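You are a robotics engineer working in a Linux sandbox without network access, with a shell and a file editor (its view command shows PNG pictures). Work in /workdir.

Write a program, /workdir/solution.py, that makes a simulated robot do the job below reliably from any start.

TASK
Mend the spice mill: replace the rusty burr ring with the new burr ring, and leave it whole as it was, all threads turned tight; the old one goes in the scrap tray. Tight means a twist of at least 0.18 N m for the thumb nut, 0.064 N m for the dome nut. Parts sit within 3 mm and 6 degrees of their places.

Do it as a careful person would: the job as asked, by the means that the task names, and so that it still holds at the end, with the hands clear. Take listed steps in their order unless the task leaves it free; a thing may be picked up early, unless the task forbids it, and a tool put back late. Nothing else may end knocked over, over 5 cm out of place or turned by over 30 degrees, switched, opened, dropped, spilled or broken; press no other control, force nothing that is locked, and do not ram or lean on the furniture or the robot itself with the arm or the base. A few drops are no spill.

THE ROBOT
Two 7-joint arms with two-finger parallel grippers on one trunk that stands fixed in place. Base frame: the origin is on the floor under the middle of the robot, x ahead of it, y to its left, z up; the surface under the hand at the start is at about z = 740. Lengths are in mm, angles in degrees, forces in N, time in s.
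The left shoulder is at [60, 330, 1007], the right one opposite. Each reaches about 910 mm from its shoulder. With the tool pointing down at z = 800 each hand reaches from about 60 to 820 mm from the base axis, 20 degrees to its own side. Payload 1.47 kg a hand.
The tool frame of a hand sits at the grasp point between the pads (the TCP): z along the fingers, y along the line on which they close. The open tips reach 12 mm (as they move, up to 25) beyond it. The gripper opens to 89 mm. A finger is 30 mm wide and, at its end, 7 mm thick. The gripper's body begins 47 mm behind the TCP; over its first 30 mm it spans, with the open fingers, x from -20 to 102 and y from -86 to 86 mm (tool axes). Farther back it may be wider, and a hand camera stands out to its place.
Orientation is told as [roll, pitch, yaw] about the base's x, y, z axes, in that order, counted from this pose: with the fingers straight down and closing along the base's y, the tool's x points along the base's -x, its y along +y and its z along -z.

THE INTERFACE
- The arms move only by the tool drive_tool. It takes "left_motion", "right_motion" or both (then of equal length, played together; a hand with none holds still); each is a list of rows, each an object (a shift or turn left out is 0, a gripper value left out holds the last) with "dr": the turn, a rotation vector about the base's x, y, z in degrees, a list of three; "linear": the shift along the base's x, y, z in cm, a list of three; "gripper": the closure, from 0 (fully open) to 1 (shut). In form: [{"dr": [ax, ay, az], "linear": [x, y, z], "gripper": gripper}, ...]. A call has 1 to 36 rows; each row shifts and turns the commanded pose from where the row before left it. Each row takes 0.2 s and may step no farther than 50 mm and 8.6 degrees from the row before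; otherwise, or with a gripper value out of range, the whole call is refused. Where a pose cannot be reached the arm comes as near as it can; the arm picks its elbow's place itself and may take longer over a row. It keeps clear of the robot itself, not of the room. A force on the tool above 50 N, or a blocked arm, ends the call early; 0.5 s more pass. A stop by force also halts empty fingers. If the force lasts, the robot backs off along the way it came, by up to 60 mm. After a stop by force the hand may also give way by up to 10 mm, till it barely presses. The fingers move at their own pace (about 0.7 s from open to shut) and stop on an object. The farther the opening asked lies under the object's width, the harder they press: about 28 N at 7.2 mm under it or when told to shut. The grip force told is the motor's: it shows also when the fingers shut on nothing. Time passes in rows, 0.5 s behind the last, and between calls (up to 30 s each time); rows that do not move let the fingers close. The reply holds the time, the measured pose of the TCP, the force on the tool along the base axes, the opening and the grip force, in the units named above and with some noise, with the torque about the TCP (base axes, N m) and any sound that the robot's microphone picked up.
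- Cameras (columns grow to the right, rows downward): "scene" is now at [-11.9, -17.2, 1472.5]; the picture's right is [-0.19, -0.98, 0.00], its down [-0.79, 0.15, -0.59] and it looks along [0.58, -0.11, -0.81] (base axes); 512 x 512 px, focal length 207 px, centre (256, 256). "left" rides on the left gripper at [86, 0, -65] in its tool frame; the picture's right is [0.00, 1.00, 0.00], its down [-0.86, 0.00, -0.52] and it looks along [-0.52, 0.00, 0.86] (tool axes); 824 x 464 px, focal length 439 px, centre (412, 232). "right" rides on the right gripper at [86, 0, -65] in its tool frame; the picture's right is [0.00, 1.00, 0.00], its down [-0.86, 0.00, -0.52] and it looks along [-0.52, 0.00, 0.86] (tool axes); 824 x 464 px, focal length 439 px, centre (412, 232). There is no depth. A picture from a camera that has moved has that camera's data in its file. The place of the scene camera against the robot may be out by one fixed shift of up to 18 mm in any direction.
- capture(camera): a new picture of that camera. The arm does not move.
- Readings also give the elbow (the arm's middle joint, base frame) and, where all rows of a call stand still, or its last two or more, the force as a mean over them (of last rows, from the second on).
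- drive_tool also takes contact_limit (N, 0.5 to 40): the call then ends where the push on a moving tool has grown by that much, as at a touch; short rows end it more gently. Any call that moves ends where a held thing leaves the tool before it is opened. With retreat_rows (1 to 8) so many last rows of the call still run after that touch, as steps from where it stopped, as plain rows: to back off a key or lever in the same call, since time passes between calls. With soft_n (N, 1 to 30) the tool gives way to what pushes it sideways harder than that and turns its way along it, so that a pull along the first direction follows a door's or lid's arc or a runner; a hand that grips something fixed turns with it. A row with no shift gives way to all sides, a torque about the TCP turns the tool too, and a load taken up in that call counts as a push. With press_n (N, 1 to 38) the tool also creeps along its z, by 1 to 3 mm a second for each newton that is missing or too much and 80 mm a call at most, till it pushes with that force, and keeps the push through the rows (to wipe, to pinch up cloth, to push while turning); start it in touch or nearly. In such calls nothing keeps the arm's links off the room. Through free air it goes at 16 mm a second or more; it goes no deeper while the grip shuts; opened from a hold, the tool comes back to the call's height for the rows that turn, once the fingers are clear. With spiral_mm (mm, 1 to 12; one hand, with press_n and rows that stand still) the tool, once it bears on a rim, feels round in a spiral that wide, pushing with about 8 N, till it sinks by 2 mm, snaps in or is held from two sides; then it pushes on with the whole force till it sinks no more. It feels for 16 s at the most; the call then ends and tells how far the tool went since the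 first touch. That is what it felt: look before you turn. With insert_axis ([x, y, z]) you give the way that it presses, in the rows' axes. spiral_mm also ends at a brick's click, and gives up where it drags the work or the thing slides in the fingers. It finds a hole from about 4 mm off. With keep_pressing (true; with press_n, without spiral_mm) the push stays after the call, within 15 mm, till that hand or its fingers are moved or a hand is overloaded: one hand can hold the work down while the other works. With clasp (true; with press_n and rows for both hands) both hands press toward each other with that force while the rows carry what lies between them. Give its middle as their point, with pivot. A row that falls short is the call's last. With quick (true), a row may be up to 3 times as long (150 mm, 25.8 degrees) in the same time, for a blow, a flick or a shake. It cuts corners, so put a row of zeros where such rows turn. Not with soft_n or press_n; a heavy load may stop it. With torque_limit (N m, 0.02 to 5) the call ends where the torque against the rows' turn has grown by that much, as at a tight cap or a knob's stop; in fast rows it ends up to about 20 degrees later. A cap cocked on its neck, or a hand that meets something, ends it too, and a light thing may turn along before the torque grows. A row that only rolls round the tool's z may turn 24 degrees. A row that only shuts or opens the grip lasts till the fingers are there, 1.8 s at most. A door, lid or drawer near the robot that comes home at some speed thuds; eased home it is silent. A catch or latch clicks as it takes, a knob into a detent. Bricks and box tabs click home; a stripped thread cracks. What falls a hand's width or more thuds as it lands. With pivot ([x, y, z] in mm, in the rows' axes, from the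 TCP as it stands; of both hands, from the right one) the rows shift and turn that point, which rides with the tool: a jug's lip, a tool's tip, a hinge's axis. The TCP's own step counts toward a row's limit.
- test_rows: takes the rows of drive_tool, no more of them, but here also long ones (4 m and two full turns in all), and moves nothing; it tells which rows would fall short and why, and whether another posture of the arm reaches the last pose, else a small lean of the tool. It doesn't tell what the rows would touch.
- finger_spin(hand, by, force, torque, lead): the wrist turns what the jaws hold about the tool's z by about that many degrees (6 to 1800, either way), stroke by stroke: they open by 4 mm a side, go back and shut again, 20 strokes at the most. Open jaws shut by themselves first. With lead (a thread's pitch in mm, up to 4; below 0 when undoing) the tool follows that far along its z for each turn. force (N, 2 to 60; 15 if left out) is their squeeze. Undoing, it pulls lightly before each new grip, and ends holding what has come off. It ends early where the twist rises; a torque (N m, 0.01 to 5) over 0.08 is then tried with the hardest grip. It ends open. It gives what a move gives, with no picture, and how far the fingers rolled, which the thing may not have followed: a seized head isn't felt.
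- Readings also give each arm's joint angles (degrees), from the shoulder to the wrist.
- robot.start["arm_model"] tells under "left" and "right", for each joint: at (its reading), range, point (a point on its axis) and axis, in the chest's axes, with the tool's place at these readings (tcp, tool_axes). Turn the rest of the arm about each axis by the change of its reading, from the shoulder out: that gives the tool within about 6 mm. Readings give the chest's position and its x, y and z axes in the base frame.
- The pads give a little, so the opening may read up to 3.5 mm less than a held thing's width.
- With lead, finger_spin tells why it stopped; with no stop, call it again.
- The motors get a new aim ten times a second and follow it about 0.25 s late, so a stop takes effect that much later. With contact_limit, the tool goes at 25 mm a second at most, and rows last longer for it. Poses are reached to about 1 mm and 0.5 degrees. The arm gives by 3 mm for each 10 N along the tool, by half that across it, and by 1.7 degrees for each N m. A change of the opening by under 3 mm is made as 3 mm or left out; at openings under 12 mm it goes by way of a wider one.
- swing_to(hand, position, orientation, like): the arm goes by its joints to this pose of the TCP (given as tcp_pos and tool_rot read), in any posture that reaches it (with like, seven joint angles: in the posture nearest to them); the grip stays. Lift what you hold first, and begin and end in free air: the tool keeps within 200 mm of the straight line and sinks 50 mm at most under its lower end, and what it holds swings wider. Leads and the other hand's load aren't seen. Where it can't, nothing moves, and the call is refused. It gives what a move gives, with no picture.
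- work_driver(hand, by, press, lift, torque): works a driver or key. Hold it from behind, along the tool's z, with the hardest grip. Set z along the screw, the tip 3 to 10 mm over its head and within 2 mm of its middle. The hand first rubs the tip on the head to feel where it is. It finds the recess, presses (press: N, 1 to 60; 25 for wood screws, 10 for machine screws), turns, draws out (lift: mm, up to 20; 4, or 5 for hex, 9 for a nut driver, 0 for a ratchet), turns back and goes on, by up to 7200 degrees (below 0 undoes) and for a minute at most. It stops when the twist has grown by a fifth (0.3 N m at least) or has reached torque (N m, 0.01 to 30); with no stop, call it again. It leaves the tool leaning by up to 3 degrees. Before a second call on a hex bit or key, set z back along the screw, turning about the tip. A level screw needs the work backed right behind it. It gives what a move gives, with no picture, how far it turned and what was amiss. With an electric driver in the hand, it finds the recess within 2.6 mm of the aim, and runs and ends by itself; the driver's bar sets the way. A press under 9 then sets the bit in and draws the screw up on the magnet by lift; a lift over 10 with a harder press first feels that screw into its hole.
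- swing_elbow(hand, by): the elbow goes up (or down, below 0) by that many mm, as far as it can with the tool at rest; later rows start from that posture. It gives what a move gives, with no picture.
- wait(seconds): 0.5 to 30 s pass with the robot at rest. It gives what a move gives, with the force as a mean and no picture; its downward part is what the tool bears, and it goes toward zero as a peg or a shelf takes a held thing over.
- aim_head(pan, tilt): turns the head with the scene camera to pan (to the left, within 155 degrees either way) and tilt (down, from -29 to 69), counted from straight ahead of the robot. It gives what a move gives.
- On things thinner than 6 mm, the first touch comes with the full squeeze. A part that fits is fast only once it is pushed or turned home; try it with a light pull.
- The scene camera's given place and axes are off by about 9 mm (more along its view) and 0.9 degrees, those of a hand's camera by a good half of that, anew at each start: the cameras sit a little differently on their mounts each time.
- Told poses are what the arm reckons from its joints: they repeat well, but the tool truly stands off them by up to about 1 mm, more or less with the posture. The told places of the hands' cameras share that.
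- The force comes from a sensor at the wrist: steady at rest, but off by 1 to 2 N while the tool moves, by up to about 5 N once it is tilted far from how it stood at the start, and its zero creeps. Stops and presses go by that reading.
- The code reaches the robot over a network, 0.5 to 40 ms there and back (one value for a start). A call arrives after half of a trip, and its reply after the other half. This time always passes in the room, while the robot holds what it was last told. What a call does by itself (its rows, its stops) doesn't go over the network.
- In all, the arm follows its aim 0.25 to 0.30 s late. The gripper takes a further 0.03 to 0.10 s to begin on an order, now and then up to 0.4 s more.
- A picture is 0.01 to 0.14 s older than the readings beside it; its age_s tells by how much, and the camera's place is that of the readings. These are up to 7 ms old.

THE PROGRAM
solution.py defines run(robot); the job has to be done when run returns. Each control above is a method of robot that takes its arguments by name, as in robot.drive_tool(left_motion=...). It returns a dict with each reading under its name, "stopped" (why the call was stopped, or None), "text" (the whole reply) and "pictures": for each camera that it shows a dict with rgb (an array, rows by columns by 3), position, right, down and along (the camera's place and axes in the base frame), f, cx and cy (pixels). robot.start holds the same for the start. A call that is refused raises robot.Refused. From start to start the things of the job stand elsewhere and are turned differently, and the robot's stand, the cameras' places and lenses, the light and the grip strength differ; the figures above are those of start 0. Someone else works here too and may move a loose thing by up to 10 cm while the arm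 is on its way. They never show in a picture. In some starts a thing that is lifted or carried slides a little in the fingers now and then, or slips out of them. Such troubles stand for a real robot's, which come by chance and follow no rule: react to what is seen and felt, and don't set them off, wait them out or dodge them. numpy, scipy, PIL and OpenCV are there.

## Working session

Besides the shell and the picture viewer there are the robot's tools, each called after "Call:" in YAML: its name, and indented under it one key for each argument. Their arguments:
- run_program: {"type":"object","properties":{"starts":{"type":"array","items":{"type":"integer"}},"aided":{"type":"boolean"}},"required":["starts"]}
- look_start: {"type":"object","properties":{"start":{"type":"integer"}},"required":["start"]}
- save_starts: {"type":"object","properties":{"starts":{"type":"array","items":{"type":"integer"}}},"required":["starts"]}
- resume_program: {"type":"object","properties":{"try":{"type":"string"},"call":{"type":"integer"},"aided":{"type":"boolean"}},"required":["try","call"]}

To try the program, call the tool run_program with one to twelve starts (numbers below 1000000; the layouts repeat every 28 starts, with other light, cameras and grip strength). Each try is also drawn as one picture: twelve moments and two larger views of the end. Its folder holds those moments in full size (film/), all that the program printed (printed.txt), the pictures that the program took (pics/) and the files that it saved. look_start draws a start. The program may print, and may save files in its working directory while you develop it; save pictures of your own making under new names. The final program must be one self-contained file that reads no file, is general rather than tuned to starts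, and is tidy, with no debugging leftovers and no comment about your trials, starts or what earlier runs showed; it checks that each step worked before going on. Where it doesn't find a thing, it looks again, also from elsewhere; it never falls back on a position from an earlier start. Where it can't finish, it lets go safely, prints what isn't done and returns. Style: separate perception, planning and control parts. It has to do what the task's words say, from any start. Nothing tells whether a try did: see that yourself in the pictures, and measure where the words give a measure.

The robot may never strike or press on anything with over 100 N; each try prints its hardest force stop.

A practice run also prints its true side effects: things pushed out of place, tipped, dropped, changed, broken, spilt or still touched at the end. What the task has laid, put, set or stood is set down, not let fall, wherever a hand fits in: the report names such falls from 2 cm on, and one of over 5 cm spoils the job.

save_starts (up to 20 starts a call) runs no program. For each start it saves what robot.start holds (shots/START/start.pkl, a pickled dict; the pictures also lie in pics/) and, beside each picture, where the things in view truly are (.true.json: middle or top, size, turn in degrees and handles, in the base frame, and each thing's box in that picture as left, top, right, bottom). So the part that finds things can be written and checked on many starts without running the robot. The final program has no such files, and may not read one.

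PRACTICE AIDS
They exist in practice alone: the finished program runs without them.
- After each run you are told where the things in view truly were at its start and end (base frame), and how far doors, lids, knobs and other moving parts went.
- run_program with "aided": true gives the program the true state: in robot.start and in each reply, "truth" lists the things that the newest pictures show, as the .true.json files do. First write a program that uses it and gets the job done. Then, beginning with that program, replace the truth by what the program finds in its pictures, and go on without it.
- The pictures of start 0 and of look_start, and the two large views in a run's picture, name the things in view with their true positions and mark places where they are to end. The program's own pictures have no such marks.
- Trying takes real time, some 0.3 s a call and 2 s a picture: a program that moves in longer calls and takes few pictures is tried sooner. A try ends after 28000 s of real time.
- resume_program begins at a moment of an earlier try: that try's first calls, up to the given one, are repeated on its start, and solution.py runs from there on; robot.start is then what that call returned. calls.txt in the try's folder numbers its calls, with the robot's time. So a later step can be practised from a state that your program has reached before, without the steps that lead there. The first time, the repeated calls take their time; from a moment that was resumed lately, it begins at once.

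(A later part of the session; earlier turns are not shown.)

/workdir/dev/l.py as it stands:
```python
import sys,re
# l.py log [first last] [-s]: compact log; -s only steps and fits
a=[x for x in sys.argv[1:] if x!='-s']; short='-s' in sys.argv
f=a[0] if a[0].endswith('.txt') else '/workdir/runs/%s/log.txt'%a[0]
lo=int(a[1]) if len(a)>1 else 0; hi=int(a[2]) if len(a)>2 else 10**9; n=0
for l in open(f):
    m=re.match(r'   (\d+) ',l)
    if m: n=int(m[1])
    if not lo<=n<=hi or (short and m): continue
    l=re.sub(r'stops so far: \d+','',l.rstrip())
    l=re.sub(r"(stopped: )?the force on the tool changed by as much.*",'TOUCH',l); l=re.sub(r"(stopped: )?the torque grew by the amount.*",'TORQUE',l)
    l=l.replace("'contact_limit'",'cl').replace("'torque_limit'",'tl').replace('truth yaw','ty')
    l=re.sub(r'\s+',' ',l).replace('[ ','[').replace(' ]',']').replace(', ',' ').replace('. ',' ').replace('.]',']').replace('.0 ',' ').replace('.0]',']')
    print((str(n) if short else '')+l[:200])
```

```bash
cd /workdir; cat dev/f.sh; cat dev/ll; dev/f.sh 023_start306 290 720 | cut -c1-220 | head -120
```

```text
#!/bin/bash
# f.sh run first last : only sightings, choices and prints
python /workdir/dev/l.py $1 $2 $3 -s | grep -E "seek|refit |PRINT|pick_up|find_crank|set_down|refit_held|see_on_seat|== free" | grep -v "refit_held.*ERR \[-\?[01]\.\?[0-9]* -\?[01]\.\?[0-9]* -\?[01]\.\?[0-9]*\]" | sed 's/Trying to//; s/seek [a-z ]* -> seen/SF/; s/ ERR.* ty/ ty/' | cut -c1-${W:-130}
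#!/bin/bash
# ll run first last [every]
python /workdir/dev/l.py $1 $2 $3 | sed 's/drive l //; s/drive r /R /; s/stopped in row/row/; s/(left hand)//; s/(right hand)//; s/ j3=[-0-9]*//; s/the commanded pose.*//' | awk -v e=${4:-1} '(NR-1)%e==0 || /^==|PRINT|\*/' | cut -c1-${W:-135}
301== set_down left [454.5 165.8 820.9] yaw -180 tilt 0
306== free rusty burr ring
321 * refit scrap tray -> False ty 150 tilt 0 0.1s
321PRINT  take off the rusty burr ring: the tray was not where it had been seen.
329 * SF([523.8 94.5 739.5] yaw -209.5 tilt 0 sup 0.47/492) ty 150 tilt 0 2.4s
339 * SF([523.9 112.6 739.5] yaw 79.2 tilt 0 sup 0.24/943) ty 150 tilt 0 0.7s
339 * SF([476.2 9.8 739.5] yaw -209.6 tilt 0 sup 0.72/846) ty 150 tilt 0 2.0s
347 * SF([490.6 15.4 739.5] yaw 56.4 tilt 0 sup 0.29/1106) ty 150 tilt 0 0.8s
355 * SF([495.5 -1.2 739.5] yaw -209.7 tilt 0 sup 0.49/1140) ty 150 tilt 0 4.8s
364 * SF([474.7 13.2 739.5] yaw -213.4 tilt 0 sup 0.36/1059) ty 150 tilt 0 0.8s
364 * SF([461.4 16.8 739.5] yaw -203.4 tilt 0 sup 0.32/1210) ty 150 tilt 0 3.9s
374 * SF([489 1.7 739.5] yaw -214.4 tilt 0 sup 0.35/1004) ty 150 tilt 0 0.8s
382 * SF([518.1 -161.6 739.5] yaw 0.1 tilt 0 sup 0.40/620) ty 150 tilt 0 4.1s
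393 * SF([520.8 -135.9 739.5] yaw -0.3 tilt 0 sup 0.31/1164) ty 150 tilt 0 0.8s
393 * SF([535.4 -161.6 739.5] yaw 0 tilt 0 sup 0.36/641) ty 150 tilt 0 3.9s
399PRINT  take off the rusty burr ring: the rusty burr ring slipped out of the fingers.
406 * SF([538.2 -0.8 761.1] yaw -210.5 tilt 89.8 sup 0.42/382) ty -56 tilt 71 9.6s
417 * SF([511.1 16.3 761.5] yaw -30.2 tilt 90 sup 0.38/794) ty -56 tilt 71 4.6s
417 * SF([432.9 -24.8 759.5] yaw 60 tilt 85.4 sup 0.44/355) ty -56 tilt 71 10.0s
427 * SF([430.7 0.9 739.5] yaw 31 tilt 0 sup 0.25/1124) 4.1s
434 * SF([636.1 -129 761.5] yaw -259.5 tilt 90 sup 0.31/297) 17.6s
440 * SF([794.4 -92.5 761.5] yaw -88.5 tilt 90 sup 0.35/343) ty -56 tilt 71 14.4s
440 * SF([425 4.6 739.5] yaw 18.9 tilt 0 sup 0.30/468) ty -56 tilt 71 13.6s
446 * SF([494.6 -27.7 765.6] yaw -30 tilt 90.7 sup 0.47/317) ty -56 tilt 71 15.4s
456 * SF([518.9 -30.5 760.1] yaw -209.8 tilt 88.3 sup 0.34/882) ty -56 tilt 71 4.2s
456 * SF([488.2 52.8 762.9] yaw 60.1 tilt 88.7 sup 0.42/353) ty -56 tilt 71 16.7s
465 * SF([476.5 88 761.5] yaw -111.4 tilt 90 sup 0.26/925) ty -56 tilt 71 4.3s
471 * SF([523.6 -22.3 761.5] yaw -208.9 tilt 90 sup 0.32/741) ty -56 tilt 71 15.9s
481 * SF([501.4 -9.1 761.9] yaw -29.9 tilt 89.7 sup 0.36/796) ty -56 tilt 71 4.2s
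481 * SF([623.4 -87.4 761.2] yaw -213.2 tilt 71.5 sup 0.70/671) ty -56 tilt 71 15.5s
491 * SF([623.3 -87 761.7] yaw -213.2 tilt 71.2 sup 0.69/920) ty -56 tilt 71 4.2s
491== pick_up rusty burr ring choice(4.2 left [-20.1 -2.7 22.9] yaw -169 tilt 51)
499 * refit rusty burr ring -> True ty -56 tilt 71 0.1s
508== set_down left [425.1 -72.2 765.3] yaw 60 tilt 52
521 * SF([414.3 -91.1 739.5] yaw 47.6 tilt 0 sup 0.82/528) ty 48 tilt 0 8.2s
532 * SF([414.5 -91 739.5] yaw 47.5 tilt 0 sup 0.72/1178) ty 48 tilt 0 4.6s
532== pick_up rusty burr ring choice(0.2 left [3.8 2.2 43] yaw 30 tilt 29)
538 * refit rusty burr ring -> True ty 48 tilt 0 0.1s
549 * SF([528.9 91.2 739.5] yaw -209.7 tilt 0 sup 0.49/465) ty 150 tilt 0 1.6s
560 * SF([546.7 94.1 739.5] yaw 57.6 tilt 0 sup 0.25/775) ty 150 tilt 0 0.6s
560 * SF([476.1 9.6 739.5] yaw -209.7 tilt 0 sup 0.77/848) ty 150 tilt 0 1.8s
570 * SF([470.6 1.5 739.5] yaw -212.5 tilt 0 sup 0.28/1120) ty 150 tilt 0 0.7s
577 * SF([488.6 2.5 739.5] yaw -209.8 tilt 0 sup 0.51/1164) ty 150 tilt 0 3.4s
589 * SF([477.1 -3.5 739.5] yaw 56.8 tilt 0 sup 0.29/1093) ty 150 tilt 0 0.6s
589 * SF([483.5 22.6 739.5] yaw -209.6 tilt 0 sup 0.37/1127) ty 150 tilt 0 3.0s
597 * SF([477.9 10.4 739.5] yaw -212.4 tilt 0 sup 0.42/1119) ty 150 tilt 0 0.7s
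604 * SF([460.3 18.9 739.5] yaw -209.7 tilt 0 sup 0.46/993) ty 150 tilt 0 3.0s
612 * SF([481.6 -1.7 739.5] yaw -225.1 tilt 0 sup 0.29/999) ty 150 tilt 0 0.5s
612 * SF([515.1 101 739.5] yaw -203.5 tilt 0 sup 0.30/833) ty 150 tilt 0 2.7s
620 * SF([416.9 -69.2 739.5] yaw -209.8 tilt 0 sup 0.39/730) ty 150 tilt 0 3.1s
631 * SF([440.4 -81.3 739.5] yaw -214.1 tilt 0 sup 0.19/1024) ty 150 tilt 0 0.6s
631 * SF([477.8 -6 739.5] yaw 58.6 tilt 0 sup 0.39/1084) ty 150 tilt 0 3.0s
641 * SF([489.6 12.3 739.5] yaw 56.3 tilt 0 sup 0.31/937) ty 150 tilt 0 0.5s
648 * SF([501.3 -5.9 739.5] yaw -212.4 tilt 0 sup 0.36/1004) ty 150 tilt 0 3.1s
659 * SF([476.9 9.1 739.5] yaw -212.5 tilt 0 sup 0.44/1034) ty 150 tilt 0 0.6s
659 * SF([774.3 299.5 739.5] yaw -227.8 tilt 0 sup 0.39/315) ty 150 tilt 0 2.9s
672 * SF([770.4 288.4 739.5] yaw -0.1 tilt 0 sup 0.20/1238) 0.6s
672PRINT  take off the rusty burr ring: the scrap tray was not found.
678 * SF([529.2 102.4 739.5] yaw 59.7 tilt 0 sup 0.44/467) ty 150 tilt 0 1.5s
688 * SF([532.1 88 739.5] yaw -213.8 tilt 0 sup 0.26/886) ty 150 tilt 0 0.5s
688 * SF([476.1 9.4 739.5] yaw -209.8 tilt 0 sup 0.73/850) ty 150 tilt 0 1.5s
695 * SF([470.5 0.8 739.5] yaw -202.2 tilt 0 sup 0.26/1115) ty 150 tilt 0 0.5s
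703 * SF([535.1 86.7 739.5] yaw -211.7 tilt 0 sup 0.37/819) ty 150 tilt 0 3.0s
712PRINT  take off the rusty burr ring: the rusty burr ring slipped out of the fingers.
720 * SF([361.7 25.6 761.5] yaw -72.7 tilt 90 sup 0.49/97) ty 65 tilt 134 7.3s
```

View /workdir/runs/023_start306/film.png

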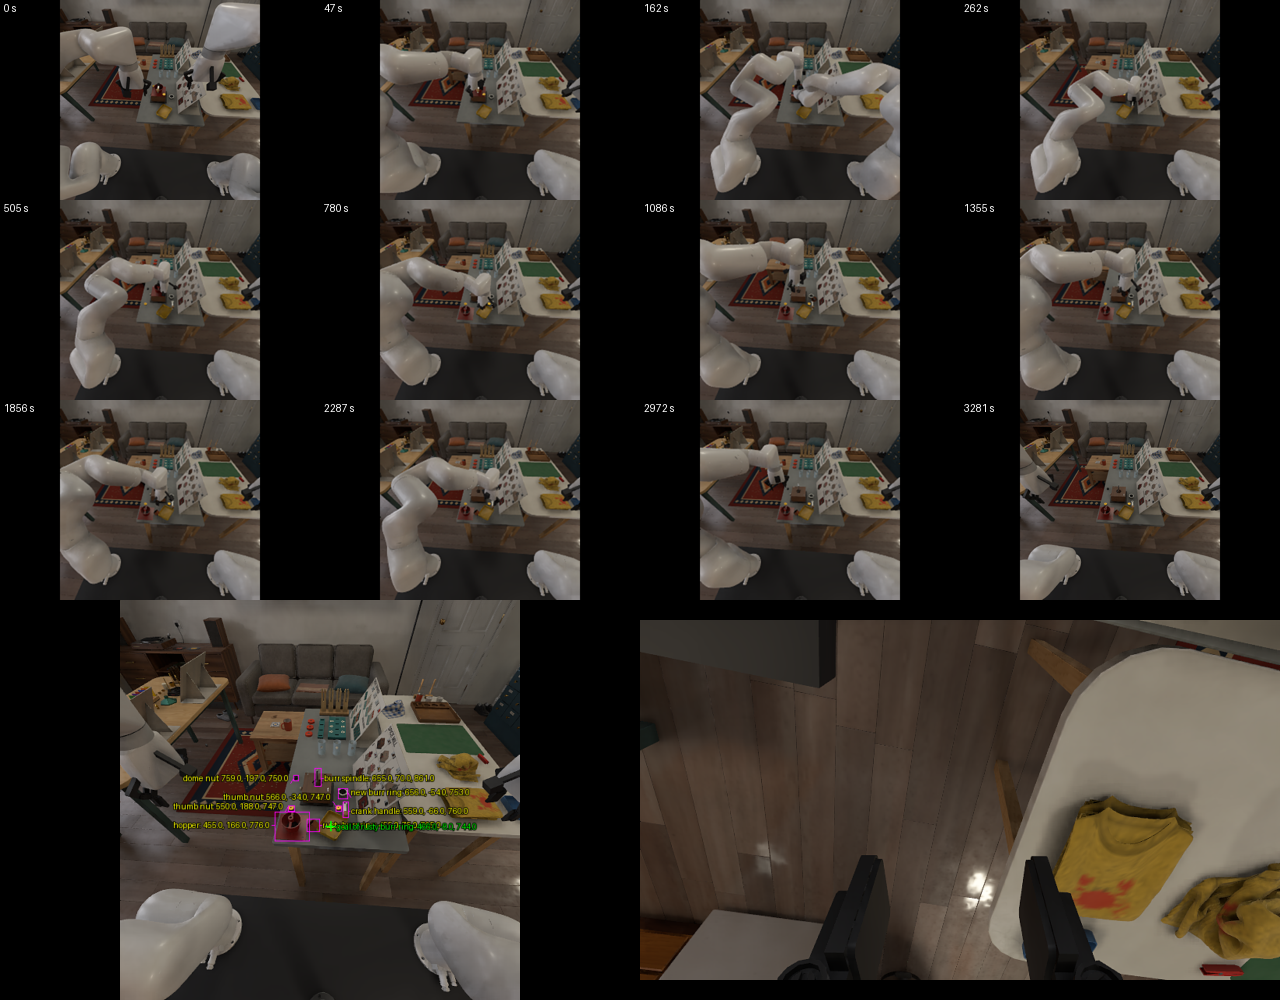

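```bash
cd /workdir; dev/ll 023_start306 306 345 | cut -c1-170; cd dev; python rec.py 023_start306 pic 321 333 336 339
```

```text
 306 n4 t643 p[454.7 165.8 866.1] r[-0.1 0.2 179.8] F[-0.5 0.1 -0.2] Tz0.00 g35.6
== take_off rusty burr ring
== recover rusty burr ring
== free rusty burr ring
== send_home right
== close_on_mill left rusty burr ring .
 307 n4 t644 p[454.8 165.5 953.4] r[-0.1 0.2 179.7] F[-0.3 -0.3 0] Tz0.01 g35.6
 308 n1 t645 p[454.7 165.6 953.3] r[-0.1 0.2 179.7] F[-0.3 -0.1 -0.1] Tz0.01 g57.5
 309 n9 t648 p[648.7 67.1 953.3] r[0.4 40.2 -150] F[-1.2 0.4 1] Tz-0.08 g57.5
 310 n13 {cl: 10} t651 p[648.8 67.1 896.4] r[0.3 40.2 -150] F[-1 0.4 0.9] Tz-0.08 g57.5
== check_mill left
 311 capture left
 * fit_among -> seen([654.8 70.3 821] yaw -0 tilt 0 sup 0.73/147) 0.1s
 312 n2 t652 p[648.5 67.6 886.6] r[0.1 40.1 -150.1] F[-1.1 0.4 0.9] Tz-0.07 g57.5
 313 n12 {cl: 5} t655 p[649.2 67.8 851.3] r[0.1 40.1 -150] F[-0.8 0.2 0.8] Tz-0.06 g57.5
 314 n1 t656 p[649 67.4 851.4] r[0.1 40.2 -150] F[-1.1 0.3 1] Tz-0.09 g43.9
 315 n36 {cl: 20} t664 p[648.6 67.3 955.6] r[0.1 40.1 -150.1] F[-1.6 0.1 -0.7] Tz-0.07 g43.9
 316 n3 {cl: 20} t665 p[648.5 67.4 961.5] r[0.2 40.1 -150] F[-0.8 0.3 -1] Tz-0.06 g43.9
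== scrap left rusty burr ring
 317 n10 t668 p[468.3 6.3 961.9] r[-0.1 40.4 -151.9] F[-0.9 0.4 -1] Tz-0.08 g43.9
 318 n4 t669 p[468.6 6.8 904] r[0 40.3 -152.2] F[-1.1 0.3 -0.6] Tz-0.08 g43.9
 319 n13 {cl: 10} t673 p[468.3 6.1 844] r[0.1 40.3 -152.2] F[-1 0.6 -0.9] Tz-0.09 g43.9
 320 n2 {cl: 10} t674 p[469.7 6.4 845.3] r[0.1 40.3 -151.7] F[-0.8 0.3 -1.2] Tz-0.05 g43.9
 321 capture left
 * fit_among -> seen([475.7 9.5 803] yaw -1.6 tilt 0.2 sup 0.68/356) 0.1s
 * refit_held rusty burr ring ->  ERR [-0.4 -0.9 -1.1] ty 178 tilt 0 0.1s
 * fit_among -> seen([474.8 8.9 739.5] yaw -212.1 tilt 0 sup 0.42/254) 0.1s
 * refit scrap tray -> False ERR [-1.1 -1.6 -1] ty 150 tilt 0 0.1s
PRINT Trying to take off the rusty burr ring: the tray was not where it had been seen.
== take_off rusty burr ring
== recover rusty burr ring
== scrap left rusty burr ring
== search_for left scrap tray .
== look_round left  .
 322 n8 t676 p[469.4 5.5 989.8] r[0.1 40.3 -151.7] F[-1.1 0.2 -0.9] Tz-0.06 g43.9
 323 n25 t682 p[474.2 8.4 989.5] r[0.1 -0.3 62.3] F[-0.4 0 -1.7] Tz0.01 g43.9
 324 n2 {cl: 10} t683 p[474.2 8.5 989.5] r[0.1 -0.2 62.4] F[-0.4 0 -1.6] Tz0.01 g43.9
 325 capture left
 326 n20 t687 p[474.5 8.9 989.5] r[0 -0.1 -177.7] F[-0.3 -0.2 -1.6] Tz0.00 g43.9
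 327 swing l n0 t688 p[474.7 8.9 990] r[0 -0.1 -177.7] F[-0.2 0.1 -1.6] Tz0.00 g43.9
 328 n2 {cl: 10} t690 p[474.7 8.8 989.7] r[0 -0.1 -177.7] F[-0.3 0 -1.5] Tz0.00 g43.9
 329 capture left
 * seek scrap tray -> seen([523.8 94.5 739.5] yaw -209.5 tilt 0 sup 0.47/492) ERR [-1.1 -1.6 -1] ty 150 tilt 0 2.4s
== look_round left   110
 330 n20 t696 p[524.2 94 989.6] r[-0.2 0 63.3] F[-0.2 -0.1 -1.7] Tz0.01 g43.9
 331 n5 t698 p[524.5 93.6 922.1] r[-0.2 0 63.4] F[-0.2 0 -1.3] Tz0.01 g43.9
 332 n13 {cl: 10} t701 p[524.2 93.7 861.8] r[-0.1 0 63.4] F[-0.4 -0.2 -1.4] Tz0.01 g43.9
 333 capture left
 334 n15 t705 p[524.4 93.9 861.6] r[0 0 153] F[0 0 -1.6] Tz0.01 g43.9
 335 n2 {cl: 10} t706 p[524.5 93.9 862.1] r[0 0 153] F[-0.1 -0.2 -1.6] Tz0.01 g43.9
 336 capture left
 337 n15 t709 p[524.4 94.1 861.7] r[0 0.1 -117.1] F[-0.6 -0.2 -1.8] Tz0.00 g43.9
 338 n2 {cl: 10} t710 p[524.4 94.1 861.7] r[0 0.1 -117.1] F[-0.6 -0.1 -1.6] Tz0.00 g43.9
 339 capture left
 * seek scrap tray -> seen([523.9 112.6 739.5] yaw 79.2 tilt 0 sup 0.24/943) ERR [-1.1 -1.6 -1] ty 150 tilt 0 0.7s
 * find scrap tray -> False ERR [-1.1 -1.6 -1] ty 150 tilt 0 0.7s
 * seek scrap tray -> seen([476.2 9.8 739.5] yaw -209.6 tilt 0 sup 0.72/846) ERR [-1.1 -1.6 -1] ty 150 tilt 0 2.0s
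== look_round left   110
 340 n31 t720 p[476.1 9.9 862.4] r[-0.1 0 52.3] F[-0.2 0 -1.6] Tz0.00 g43.9
 341 capture left
 342 n15 t724 p[476.6 10.2 861.5] r[0.2 0 142.2] F[-0.3 0 -1.6] Tz0.01 g43.9
 343 n2 {cl: 10} t725 p[476.7 10.2 861.6] r[0.2 0 142.1] F[-0.4 0.2 -1.7] Tz0.01 g43.9
 344 capture left
 345 n15 t728 p[476.3 10.1 861.6] r[0 0 -127.7] F[-0.1 0 -1.5] Tz0.01 g43.9
```

View /workdir/dev/v.png

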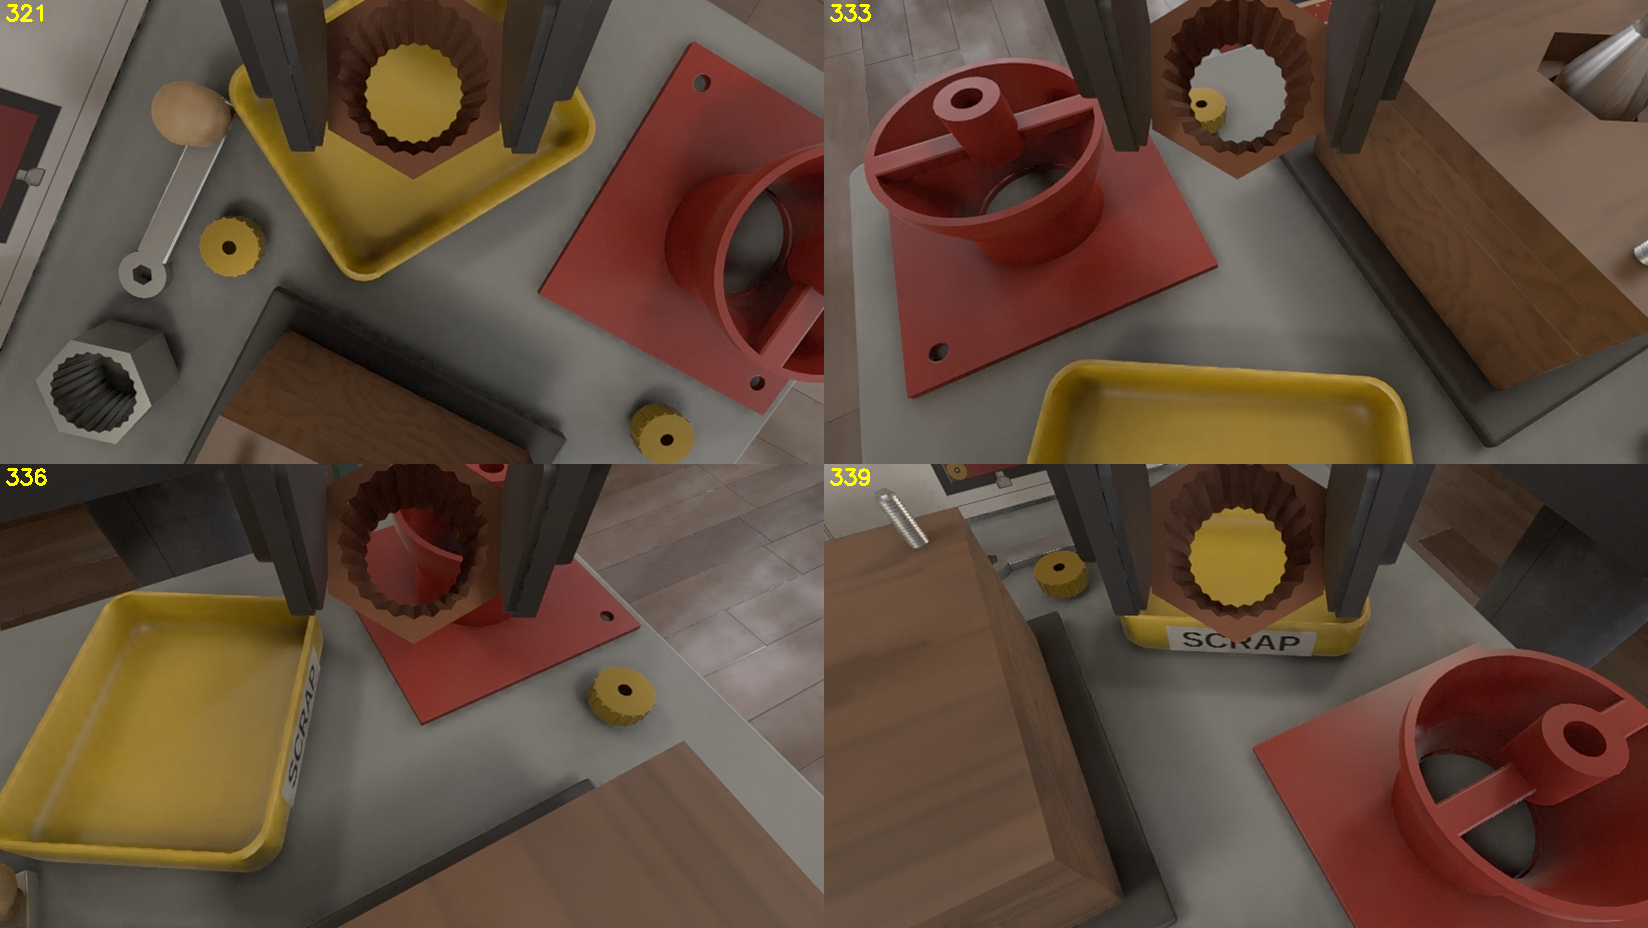

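```bash
cd /workdir; W=175 dev/ll 023_start305 345 428; grep -n "capture" runs/023_start305/log.txt | awk '$2>355 && $2<430 {printf $2" "}'
```

```text
 345 n9 t705 p[555.4 176.2 964.6] r[0.2 40.1 90.3] F[0.3 -0.7 -1.1] Tz-0.06 g44
 346 capture left
 * fit_among -> seen([555.2 169.7 921.6] yaw 0.2 tilt 0.4 sup 0.64/409) 0.1s
 * refit_held new burr ring ->  ERR [0 -0.4 -0.5] ty -60 tilt 0 0.1s
 * fit_among -> seen([554.8 169.9 821.9] yaw -0 tilt 0 sup 0.77/144) 0.0s
 347 n2 t706 p[555.2 177.4 965.4] r[0.2 40.1 90.3] F[0.2 -0.7 -1.4] Tz-0.05 g44
== sink left new burr ring [555.1 176.6 852.9] yaw -270 tilt 40
 348 n36 {cl: 3} t714 p[555.1 177.2 852.8] r[0.1 40.1 90.2] F[0.2 -0.6 0.9] Tz-0.04 g44 row 36 : TOUCH
 349 n4 {cl: 3} t716 p[555.4 177.1 852.8] r[0.1 40.1 90.2] F[0.7 -0.9 0.2] Tz-0.06 g44 row 4 : TOUCH
 350 n1 t716 p[555.4 177.1 852.8] r[0.1 40.1 90.2] F[0.2 -0.8 0.1] Tz-0.05 g58.5
 351 n4 t718 p[554.6 177.1 898.2] r[0.1 40.1 90.2] F[0.2 -0.8 0] Tz-0.05 g58.5
== check_seat left new burr ring
== check_mill left
 352 capture left
 * fit_among -> seen([555 170 822.3] yaw -0.1 tilt 0 sup 0.83/101) 0.0s
 * fit_among -> seen([555.1 170 811.1] yaw 0.3 tilt 0.4 sup 0.70/360) 0.1s
 * see_on_seat new burr ring -> seen([555.1 170 811.1] yaw 0.3 tilt 0.4 sup 0.70/360) ERR [-0.2 -1.1 -0.1] ty -60 tilt 0 0.1s
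 * fit_among -> seen([554.5 170.3 821.9] yaw 5.3 tilt 0 sup 0.43/261) 0.1s
 * refit_spindle -> True 0.1s
== put_on hopper
== recover hopper
== fetch hopper
== grip_on_table hopper
== send_home right
== pick_up hopper choice(0.2 left [0 0 81] yaw -180 tilt 0)
== send_home right
 353 n3 t719 p[555.1 177.2 954] r[0.1 40.1 90.2] F[0.3 -0.7 0.1] Tz-0.06 g58.5
 354 n1 t720 p[555.1 177.2 953.9] r[0.1 40.1 90.2] F[0.2 -0.7 0.1] Tz-0.05 g35.5
 355 n17 t724 p[714.5 128.5 953.7] r[-0.2 0 -180] F[-0.2 -0.6 0.5] Tz-0.03 g35.5
 356 n2 t725 p[714.8 128.9 925.9] r[-0.2 0 180] F[0 -0.6 0.7] Tz-0.03 g35.5
 357 n13 {cl: 10} t728 p[714.8 128.8 865.9] r[-0.2 0 180] F[-0.3 -0.3 0.3] Tz-0.02 g35.5
 358 capture left
 * fit_among -> seen([715.1 130.3 739.8] yaw -0.1 tilt 0 sup 0.52/379) 0.1s
 * refit hopper -> True ERR [0.1 -0.7 -0.2] ty 174 tilt 0 0.1s
 359 n2 t729 p[715 129.6 856.2] r[-0.2 0 180] F[-0.1 -0.2 0.6] Tz-0.03 g35.5
 360 n12 {cl: 5} t732 p[714.9 129.8 821] r[-0.2 0 180] F[0.1 -0.6 0.5] Tz-0.02 g35.5
 361 n1 t734 p[714.9 129.9 820.9] r[-0.2 0 180] F[-0.3 -0.1 0.5] Tz-0.08 g21.8
 362 n4 t735 p[715.5 129.6 844] r[-0.2 0 180] F[-0.1 -0.6 -2.6] Tz-0.01 g21.8
== insert left hopper
 363 n9 t737 p[714 129.2 1006] r[0.8 3.2 180] F[-0.1 -0.3 -2.1] Tz-0.01 g21.8
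 364 n9 t739 p[554.7 168.8 1004.8] r[-0.2 0 180] F[-0.1 -0.4 -2.6] Tz-0.02 g21.8
 365 n2 {cl: 10} t740 p[554.7 168.8 1005] r[-0.2 0 180] F[-0.1 -0.4 -2.4] Tz-0.03 g21.8
 366 capture left
 * fit_among -> seen([554.9 168.8 924.2] yaw -0.3 tilt 0.2 sup 0.50/321) 0.1s
 * refit_held hopper ->  ERR [-0.1 0.2 -0.1] ty 174 tilt 0 0.1s
 * fit_among -> seen([554.8 170 821.7] yaw -0.1 tilt 0 sup 0.64/107) 0.1s
 367 n2 t742 p[554.7 168.8 1005] r[-0.2 0 180] F[-0.2 -0.4 -2.4] Tz-0.03 g21.8
== sink left hopper [554.6 169.5 902.9] yaw -180 tilt 0
 368 n36 {cl: 3} t748 p[554.9 168.7 932.5] r[-0.2 0 180] F[0 -0.4 -2.6] Tz-0.02 g21.8 row 31 : TOUCH
 369 n28 {cl: 3} t750 p[554.9 169.1 926.7] r[-0.2 0 180] F[-0.1 -0.3 -1.8] Tz-0.02 g21.8 row 8 : TOUCH
 370 n24 {cl: 3} t752 p[555.2 169.2 926.8] r[-0.2 0 180] F[-0.1 -0.3 -2] Tz-0.02 g21.8 row 4 : TOUCH
 371 n3 {'press_n': 6 'spiral_mm': 3} t757 p[553.7 171.3 920.7] r[-0.2 0.5 -179.9] F[0.2 -0.3 -1.5] Tz-0.01 g21.8 the left tool went since the first touch: [-1.4 2.4 -6.1] row
 372 n3 {'press_n': 6 'spiral_mm': 4} t774 p[554.2 172.4 918.4] r[0 0.3 -179.9] F[-1.6 -1.2 3.2] Tz-0.03 g21.1 the left tool went since the first touch: [0.7 1.1 -2.3]
 373 n3 {'press_n': 6 'spiral_mm': 5} t781 p[554.2 169.4 912.9] r[-1.5 -0.3 -179.2] F[-0.1 -1.2 -1.1] Tz-0.02 g20.7 the left tool went since the first touch: [-0.1 -3.1 -5.7] 
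 374 n32 {cl: 20} t788 p[554 169.8 1005.8] r[-1.4 -0.3 -179.2] F[-0.1 -0.6 -2.5] Tz-0.02 g20.7
PRINT Trying to put on the hopper: the hopper did not go onto its seat.
== put_on hopper
== recover hopper
== insert left hopper
 375 n2 t789 p[555.2 169.5 1005.7] r[-0.2 -0.2 -179.7] F[0 -0.6 -2.4] Tz-0.02 g20.7
 376 n2 {cl: 10} t790 p[555.2 169.4 1005.7] r[-0.2 -0.2 -179.7] F[-0.1 -0.8 -2.5] Tz-0.02 g20.7
 377 capture left
 * fit_among -> seen([559.3 170.1 927.3] yaw 0.4 tilt 4.5 sup 0.51/318) 0.1s
 * refit_held hopper ->  ERR [0.4 -0.3 0.2] ty 161 tilt 5 0.1s
 * fit_among -> seen([554.9 169.8 821.8] yaw -0 tilt 0 sup 0.58/97) 0.0s
 378 n2 t791 p[557.3 169.7 1002.8] r[0.7 -4.6 179.9] F[-0.1 -0.7 -2.4] Tz-0.03 g20.7
== sink left hopper [556.9 170.1 900.4] yaw -180 tilt 5
 379 n36 {cl: 3} t799 p[557.5 169.8 920.7] r[0.7 -4.6 179.9] F[0 -0.5 -2.4] Tz-0.02 g20.7
 380 n20 {cl: 3} t800 p[557.3 170 918.4] r[0.7 -4.6 179.9] F[0.1 -0.4 -2] Tz-0.02 g20.7 row 5 : TOUCH
 381 n19 {cl: 3} t801 p[557.3 170 918.4] r[0.7 -4.6 179.9] F[0.3 -0.4 -2] Tz-0.01 g20.7 row 3 : TOUCH
 382 n3 {'press_n': 6 'spiral_mm': 3} t812 p[560.1 168.8 912.5] r[1.5 -6.6 179] F[0.9 0.3 -1.2] Tz-0.02 g20.7 the left tool went since the first touch: [2.6 -1.2 -6] row 3 (le
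 383 n3 {'press_n': 6 'spiral_mm': 4} t830 p[566 170.4 908.9] r[1.7 -7.9 -179.8] F[-7.6 -7.6 5.5] Tz0.05 g20.7 the left tool went since the first touch: [5.7 1.6 -3.5]
 384 n3 {'press_n': 6 'spiral_mm': 5} t846 p[564.1 171.3 908.1] r[1 -6.3 176.8] F[3.5 -0.5 2.2] Tz-0.14 g20.7 the left tool went since the first touch: [-1.9 0.9 -0.8]
 385 n33 {cl: 20} t854 p[562.5 171.5 998.5] r[0.5 -6.4 176.8] F[-0.1 -0.5 -2.6] Tz-0.02 g20.7
PRINT Trying to put on the hopper: the hopper did not go onto its seat.
== put_on hopper
== recover hopper
== insert left hopper
 386 n2 t854 p[562.5 170.6 1002.5] r[0.5 -6.4 176.8] F[-0.2 -0.4 -2.4] Tz-0.02 g20.7
 387 n2 t855 p[557.1 169.7 1002.4] r[0.7 -4.8 179.8] F[-0.1 -0.4 -2.5] Tz-0.02 g20.7
 388 capture left
 * fit_among -> seen([548.4 168.6 925.9] yaw 0.2 tilt 7 sup 0.43/312) 0.1s
 * refit_held hopper ->  ERR [1.9 0.4 -1.1] ty 161 tilt 6 0.1s
 * fit_among -> seen([561.2 169.7 821.8] yaw -0.1 tilt 0 sup 0.29/22) 0.0s
== sink left hopper [556.9 170.1 900.4] yaw -180 tilt 5
 389 n36 {cl: 3} t863 p[557.2 169.9 920.2] r[0.7 -4.8 179.8] F[-0.1 -0.3 -2.2] Tz-0.03 g20.7
 390 n20 {cl: 3} t865 p[557.8 169.8 915.3] r[0.7 -4.8 179.8] F[-0.1 -0.3 -1.8] Tz-0.02 g20.7 row 7 : TOUCH
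 391 n16 {cl: 3} t866 p[557.4 169.8 915.3] r[0.7 -4.8 179.8] F[-0.1 -0.4 -0.9] Tz-0.03 g20.7 row 4 : TOUCH
 392 n3 {'press_n': 6 'spiral_mm': 3} t876 p[562.6 169.4 908.6] r[0.5 -6.2 -179.6] F[1.2 -0.3 -1.4] Tz-0.06 g20.7 the left tool went since the first touch: [5.1 -0.1 -6.5] row
 393 n3 {'press_n': 6 'spiral_mm': 4} t893 p[562.9 169.5 907.8] r[0.7 -7.7 -178.6] F[1.7 1.3 4.1] Tz0.04 g20.7 the left tool went since the first touch: [0 -0.3 -0.4]
 394 n3 {'press_n': 6 'spiral_mm': 5} t910 p[566.9 169 906.9] r[0.5 -7.3 177.5] F[6.3 8.6 3.1] Tz-0.40 g20.7 the left tool went since the first touch: [3.9 -0.5 -0.9]
 395 n33 {cl: 20} t917 p[562 160.9 999.6] r[1.5 -7.6 177.2] F[0 -0.5 -2.7] Tz-0.04 g20.7
PRINT Trying to put on the hopper: the hopper did not go onto its seat.
== put_on hopper
== recover hopper
== insert left hopper
 396 n2 t918 p[557 169.6 1002.1] r[0.5 -4.5 179.9] F[0 -0.5 -2.7] Tz-0.02 g20.7
 397 n2 {cl: 10} t919 p[557.1 169.5 1002.1] r[0.5 -4.6 179.9] F[0 -0.6 -2.6] Tz-0.02 g20.7
 398 capture left
 * fit_among -> seen([550.9 169.6 927.3] yaw -0.2 tilt 4.9 sup 0.51/311) 0.1s
 * refit_held hopper ->  ERR [-0 -0.6 0.2] ty 161 tilt 5 0.1s
 * fit_among -> seen([553.5 170 821.7] yaw -0 tilt 0 sup 0.36/31) 0.0s
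 399 n2 t920 p[554.8 170.3 998.5] r[0.7 0.4 -179.8] F[-0.2 -0.5 -2.6] Tz-0.02 g20.7
== sink left hopper [554.6 170.2 896.9] yaw -180 tilt 1
 400 n36 {cl: 3} t928 p[554.4 169.9 916.5] r[0.7 0.4 -179.8] F[0 -0.6 -2.9] Tz-0.02 g20.7
 401 n20 {cl: 3} t929 p[554.7 170 915] r[0.7 0.4 -179.8] F[0 -0.8 -2.1] Tz-0.01 g20.7 row 4 : TOUCH
 402 n19 {cl: 3} t930 p[554.7 170 915] r[0.7 0.4 -179.8] F[-0.2 -0.8 -2.2] Tz-0.01 g20.7 row 3 : TOUCH
 403 n3 {'press_n': 6 'spiral_mm': 3} t940 p[556.9 169.1 909.1] r[0.9 -0.9 179.8] F[1 0 -1.6] Tz0.01 g20.7 the left tool went since the first touch: [2.1 -0.9 -6] row 3 (left 
 404 n3 {'press_n': 6 'spiral_mm': 4} t957 p[564.1 171.3 905.5] r[2.1 -2.9 178.1] F[-4.1 -0.4 4.9] Tz-0.02 g20.7 the left tool went since the first touch: [6.9 2.4 -3.7]
 405 n3 {'press_n': 6 'spiral_mm': 5} t974 p[558.8 172.2 905.6] r[2.6 -1.4 -179.7] F[6.3 -0.2 1.8] Tz0.06 g20.7 the left tool went since the first touch: [-5.3 0.9 0.3]
 406 n33 {cl: 20} t981 p[555.3 171.5 995.2] r[2.3 -2 -179.6] F[0 -0.6 -2.6] Tz-0.02 g20.7
PRINT Trying to put on the hopper: the hopper did not go onto its seat.
== put_on hopper
== recover hopper
== insert left hopper
 407 n2 t982 p[555.2 171.9 998.7] r[2.3 -2 -179.6] F[-0.1 -0.4 -3] Tz-0.02 g20.7
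 408 n2 t983 p[553.9 170.4 998.6] r[0.9 0 179.8] F[-0.1 -0.5 -2.5] Tz-0.02 g20.7
 409 n2 {cl: 10} t984 p[554 170.2 998.6] r[0.9 -0.1 179.8] F[-0.2 -0.6 -2.6] Tz-0.02 g20.7
 410 capture left
 * fit_among -> seen([553.5 169.1 924.7] yaw -0.2 tilt 1 sup 0.45/311) 0.1s
 * refit_held hopper ->  ERR [-0.1 -0.2 -1.4] ty 161 tilt 2 0.1s
 * fit_among -> seen([554.9 169.9 822.1] yaw -0.1 tilt 0 sup 0.58/113) 0.0s
 411 n2 t985 p[554 170.2 998.6] r[0.9 -0.1 179.8] F[-0.1 -0.6 -2.6] Tz-0.02 g20.7
== sink left hopper [554.6 170.2 896.9] yaw -180 tilt 1
 412 n36 {cl: 3} t993 p[554.8 170.2 916] r[0.9 -0.1 179.8] F[-0.2 -0.5 -2.3] Tz-0.02 g20.7
 413 n20 {cl: 3} t994 p[555 169.9 912.8] r[1.1 -0.3 179.7] F[-0.1 -0.5 -2.4] Tz0.00 g20.7 row 6 : TOUCH
 414 n17 {cl: 3} t996 p[555 170.1 912.6] r[1 0.2 179.7] F[0.4 -0.6 -2.3] Tz-0.01 g20.7 row 4 : TOUCH
 415 n3 {'press_n': 6 'spiral_mm': 3} t1013 p[558.9 173.2 907.9] r[3 -0.5 178.8] F[-0.5 -0.4 4.8] Tz-0.05 g20.7 the left tool went since the first touch: [3 2.6 -3.9]
 416 n3 {'press_n': 6 'spiral_mm': 4} t1030 p[557.7 174.3 902] r[2.9 -0.7 175.2] F[-0.3 -0.8 -1.8] Tz-0.04 g20.7 the left tool went since the first touch: [-1.1 1.1 -6] row 3 
 417 n3 {'press_n': 6 'spiral_mm': 5} t1046 p[553.5 170.8 897.4] r[0.6 -2 174.8] F[1.7 -0.2 -0.8] Tz-0.04 g20.7 the left tool went since the first touch: [-5.1 -2.3 -3.6] row 
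 418 n1 t1047 p[553.4 170.8 897.4] r[0.6 -2 174.8] F[-0.1 -0.3 -0.1] Tz-0.02 g35.5
 419 n4 t1048 p[553.1 171 942.7] r[0.6 -1.9 174.8] F[-0.3 -0.4 -0.1] Tz-0.02 g35.5
== check_seat left hopper
== check_mill left
 420 capture left
 * fit_among -> seen([552.8 170.5 821.9] yaw -0.7 tilt 0 sup 0.49/257) 0.1s
 * fit_among -> seen([552.8 170.6 822] yaw -6.1 tilt 0 sup 0.53/371) 0.1s
 * see_on_seat hopper -> seen([552.8 170.6 822] yaw -6.1 tilt 0 sup 0.53/371) ERR [0.8 -0.5 -0.1] ty 156 tilt 0 0.1s
== put_on thumb nut
== recover thumb nut
== fetch thumb nut
== grip_on_table thumb nut
== send_home right
== pick_up thumb nut choice(0.8 left [0 0 29] yaw 90 tilt 0)
== send_home right
 421 n2 t1049 p[552.9 171 950.7] r[0.6 -1.9 174.8] F[-0.2 -0.4 -0.2] Tz-0.03 g35.5
 422 n19 t1054 p[506.2 50.3 950.9] r[-0.1 0.1 60.3] F[-0.4 -0.4 -0.1] Tz-0.02 g35.5
 423 swing l n0 t1055 p[507.5 50.1 950.5] r[-0.1 0.2 60.5] F[0 -0.6 -0.1] Tz-0.03 g35.5
 424 n4 t1056 p[506.6 49.9 873.6] r[-0.1 0.1 60.4] F[-0.2 -0.4 -0.1] Tz-0.02 g35.5
 425 n13 {cl: 10} t1059 p[506.9 49.8 814.2] r[-0.1 0.1 60.4] F[-0.2 -0.5 -0.1] Tz-0.02 g35.5
 426 capture left
 * fit_among -> seen([506.8 48.5 739.8] yaw -30.9 tilt 0 sup 0.65/160) 0.0s
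 * refit thumb nut -> True ERR [0.8 -0.5 -0.2] ty 74 tilt 0 0.0s
 427 n2 t1060 p[507.4 48.5 803.8] r[-0.1 0.1 59.1] F[-0.1 -0.6 0] Tz-0.02 g35.5
 428 n12 {cl: 5} t1063 p[507.1 48.4 769.3] r[-0.1 0.1 59.1] F[-0.1 -0.5 0.1] Tz-0.02 g35.5
358 366 377 388 398 410 420 426 
```

```bash
cd /workdir; grep -n "hopper" runs/023_start305/log.txt | head -12 | cut -c1-170; W=150 dev/ll 023_start305 283 308; cd dev; python rec.py 023_start305 pic 358 366 377 420
```

```text
349:== take_off hopper
350:== recover hopper
351:== free hopper
353:== close_on_mill left hopper .
365:== park left hopper
372:  * refit_held hopper -> . ERR [-0.1 -0.4 -0.1] truth yaw 174.0 tilt 1 0.1s
464:== put_on hopper
465:== recover hopper
466:== fetch hopper
467:== grip_on_table hopper
469:== pick_up hopper choice(0.2 left [ 0.  0. 81.] yaw -180 tilt 0)
478:  * refit hopper -> True ERR [ 0.1 -0.7 -0.2] truth yaw 174.0 tilt 0 0.1s
 283 n19 {cl: 3} t591 p[507.3 48.8 768.8] r[0.1 0.3 51.2] F[-0.1 -0.4 0.5] Tz-0.02 g24.1 row 16 : TOUCH
 284 n6 {cl: 3} t592 p[507.2 48.9 768.8] r[0.1 0.3 51.2] F[-0.3 -0.1 0.7] Tz-0.02 g24.1 row 3 : TOUCH
 285 n1 t593 p[507.2 48.9 768.8] r[0.1 0.3 51.2] F[-0.1 -0.3 0.4] Tz-0.02 g35.1
 286 n5 t595 p[505.9 49.3 815] r[-0.1 0.2 51.1] F[0.1 -0.3 0.3] Tz-0.03 g35.1
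== take_off hopper
== recover hopper
== free hopper
== send_home right
== close_on_mill left hopper .
 287 n5 t597 p[506.7 49.1 947.7] r[-0.1 0.2 51.2] F[0 -0.4 0.4] Tz0.00 g35.1
 288 n21 t602 p[554.2 169.5 947.4] r[0.1 0 180] F[0 -0.4 0.4] Tz-0.02 g35.1
 289 n2 {cl: 10} t602 p[554.2 169.4 947.3] r[0.1 0 179.9] F[-0.1 -0.6 0.4] Tz-0.02 g35.1
 290 n2 {cl: 10} t603 p[556.4 169.4 947.5] r[-0.4 -0.1 -179.6] F[-0.1 -0.3 0.5] Tz-0.02 g35.1
== check_mill left
 291 capture left
 * fit_among -> seen([555.1 169.8 821.9] yaw -0 tilt 0 sup 0.71/260) 0.1s
 292 n2 t604 p[555.7 169.8 937.8] r[-0.4 -0.1 -179.6] F[-0.1 -0.3 0.4] Tz-0.02 g35.1
 293 n12 {cl: 5} t607 p[555.6 170 903.3] r[-0.4 -0.1 -179.6] F[-0.2 -0.3 0.5] Tz-0.02 g35.1
 294 n1 t608 p[555.5 170 903.3] r[-0.4 -0.1 -179.6] F[-0.2 -0.4 0.5] Tz-0.08 g21.8
 295 n35 {cl: 20} t616 p[555.4 169.9 1005.4] r[-0.4 -0.1 -179.6] F[-0.1 -0.5 -2.5] Tz-0.03 g21.8
== park left hopper
 296 n2 t617 p[555.2 169.9 1013.5] r[-0.4 -0.2 -179.6] F[-0.1 -0.3 -2.4] Tz-0.02 g21.8
 297 n9 t620 p[714.6 130.4 1012.9] r[0.8 4 -179.4] F[-0.2 -0.6 -2.4] Tz-0.01 g21.8
 298 n5 t621 p[715.9 130.1 926.3] r[-0.6 0 -179.4] F[0 -0.3 -2.1] Tz-0.03 g21.5
 299 n13 {cl: 10} t624 p[716.1 130.1 866.5] r[-0.6 0 -179.4] F[-0.3 -0.4 -2.4] Tz-0.02 g21.5
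 300 capture left
 * fit_among -> seen([715.9 130.9 774.9] yaw -0.3 tilt 0.5 sup 0.52/340) 0.1s
 * refit_held hopper ->  ERR [-0.1 -0.4 -0.1] ty 174 tilt 1 0.1s
== set_down left [715.5 129.6 831.5] yaw -179 tilt 0
 301 n2 t626 p[715.4 130.2 861.6] r[-0.6 0 -178.9] F[0 -0.6 -2.5] Tz-0.03 g21.5
 302 n19 {cl: 3} t629 p[716 130.2 831.8] r[-0.2 0 -178.9] F[-0.2 -0.3 -1.7] Tz0.00 g21.5 row 16 : TOUCH
 303 n7 {cl: 3} t630 p[715.3 130.4 831.9] r[-0.2 -0.1 -178.9] F[-0.1 -0.4 -1.5] Tz-0.03 g21.5 row 4 : TOUCH
 304 n1 t632 p[715.3 130.4 832.1] r[-0.1 -0.1 -178.9] F[-0.2 -0.4 0.3] Tz-0.02 g36.3
 305 n4 t633 p[715.6 129.3 876.4] r[-0.2 0 -179.4] F[-0.6 -0.3 0.5] Tz-0.03 g36.3
== take_off rusty burr ring
== recover rusty burr ring
== free rusty burr ring
== send_home right
== close_on_mill left rusty burr ring .
 306 n4 t634 p[716 129 953.8] r[-0.2 -0.1 -179.4] F[-0.1 -0.4 0.2] Tz-0.02 g36.3
 307 n1 t635 p[715.9 129 953.8] r[-0.2 -0.1 -179.4] F[-0.2 -0.5 0.4] Tz-0.02 g58.5
 308 n17 t639 p[556.3 175.7 954] r[-0.3 40 89.9] F[0.3 -0.6 0.1] Tz-0.06 g58.5
```

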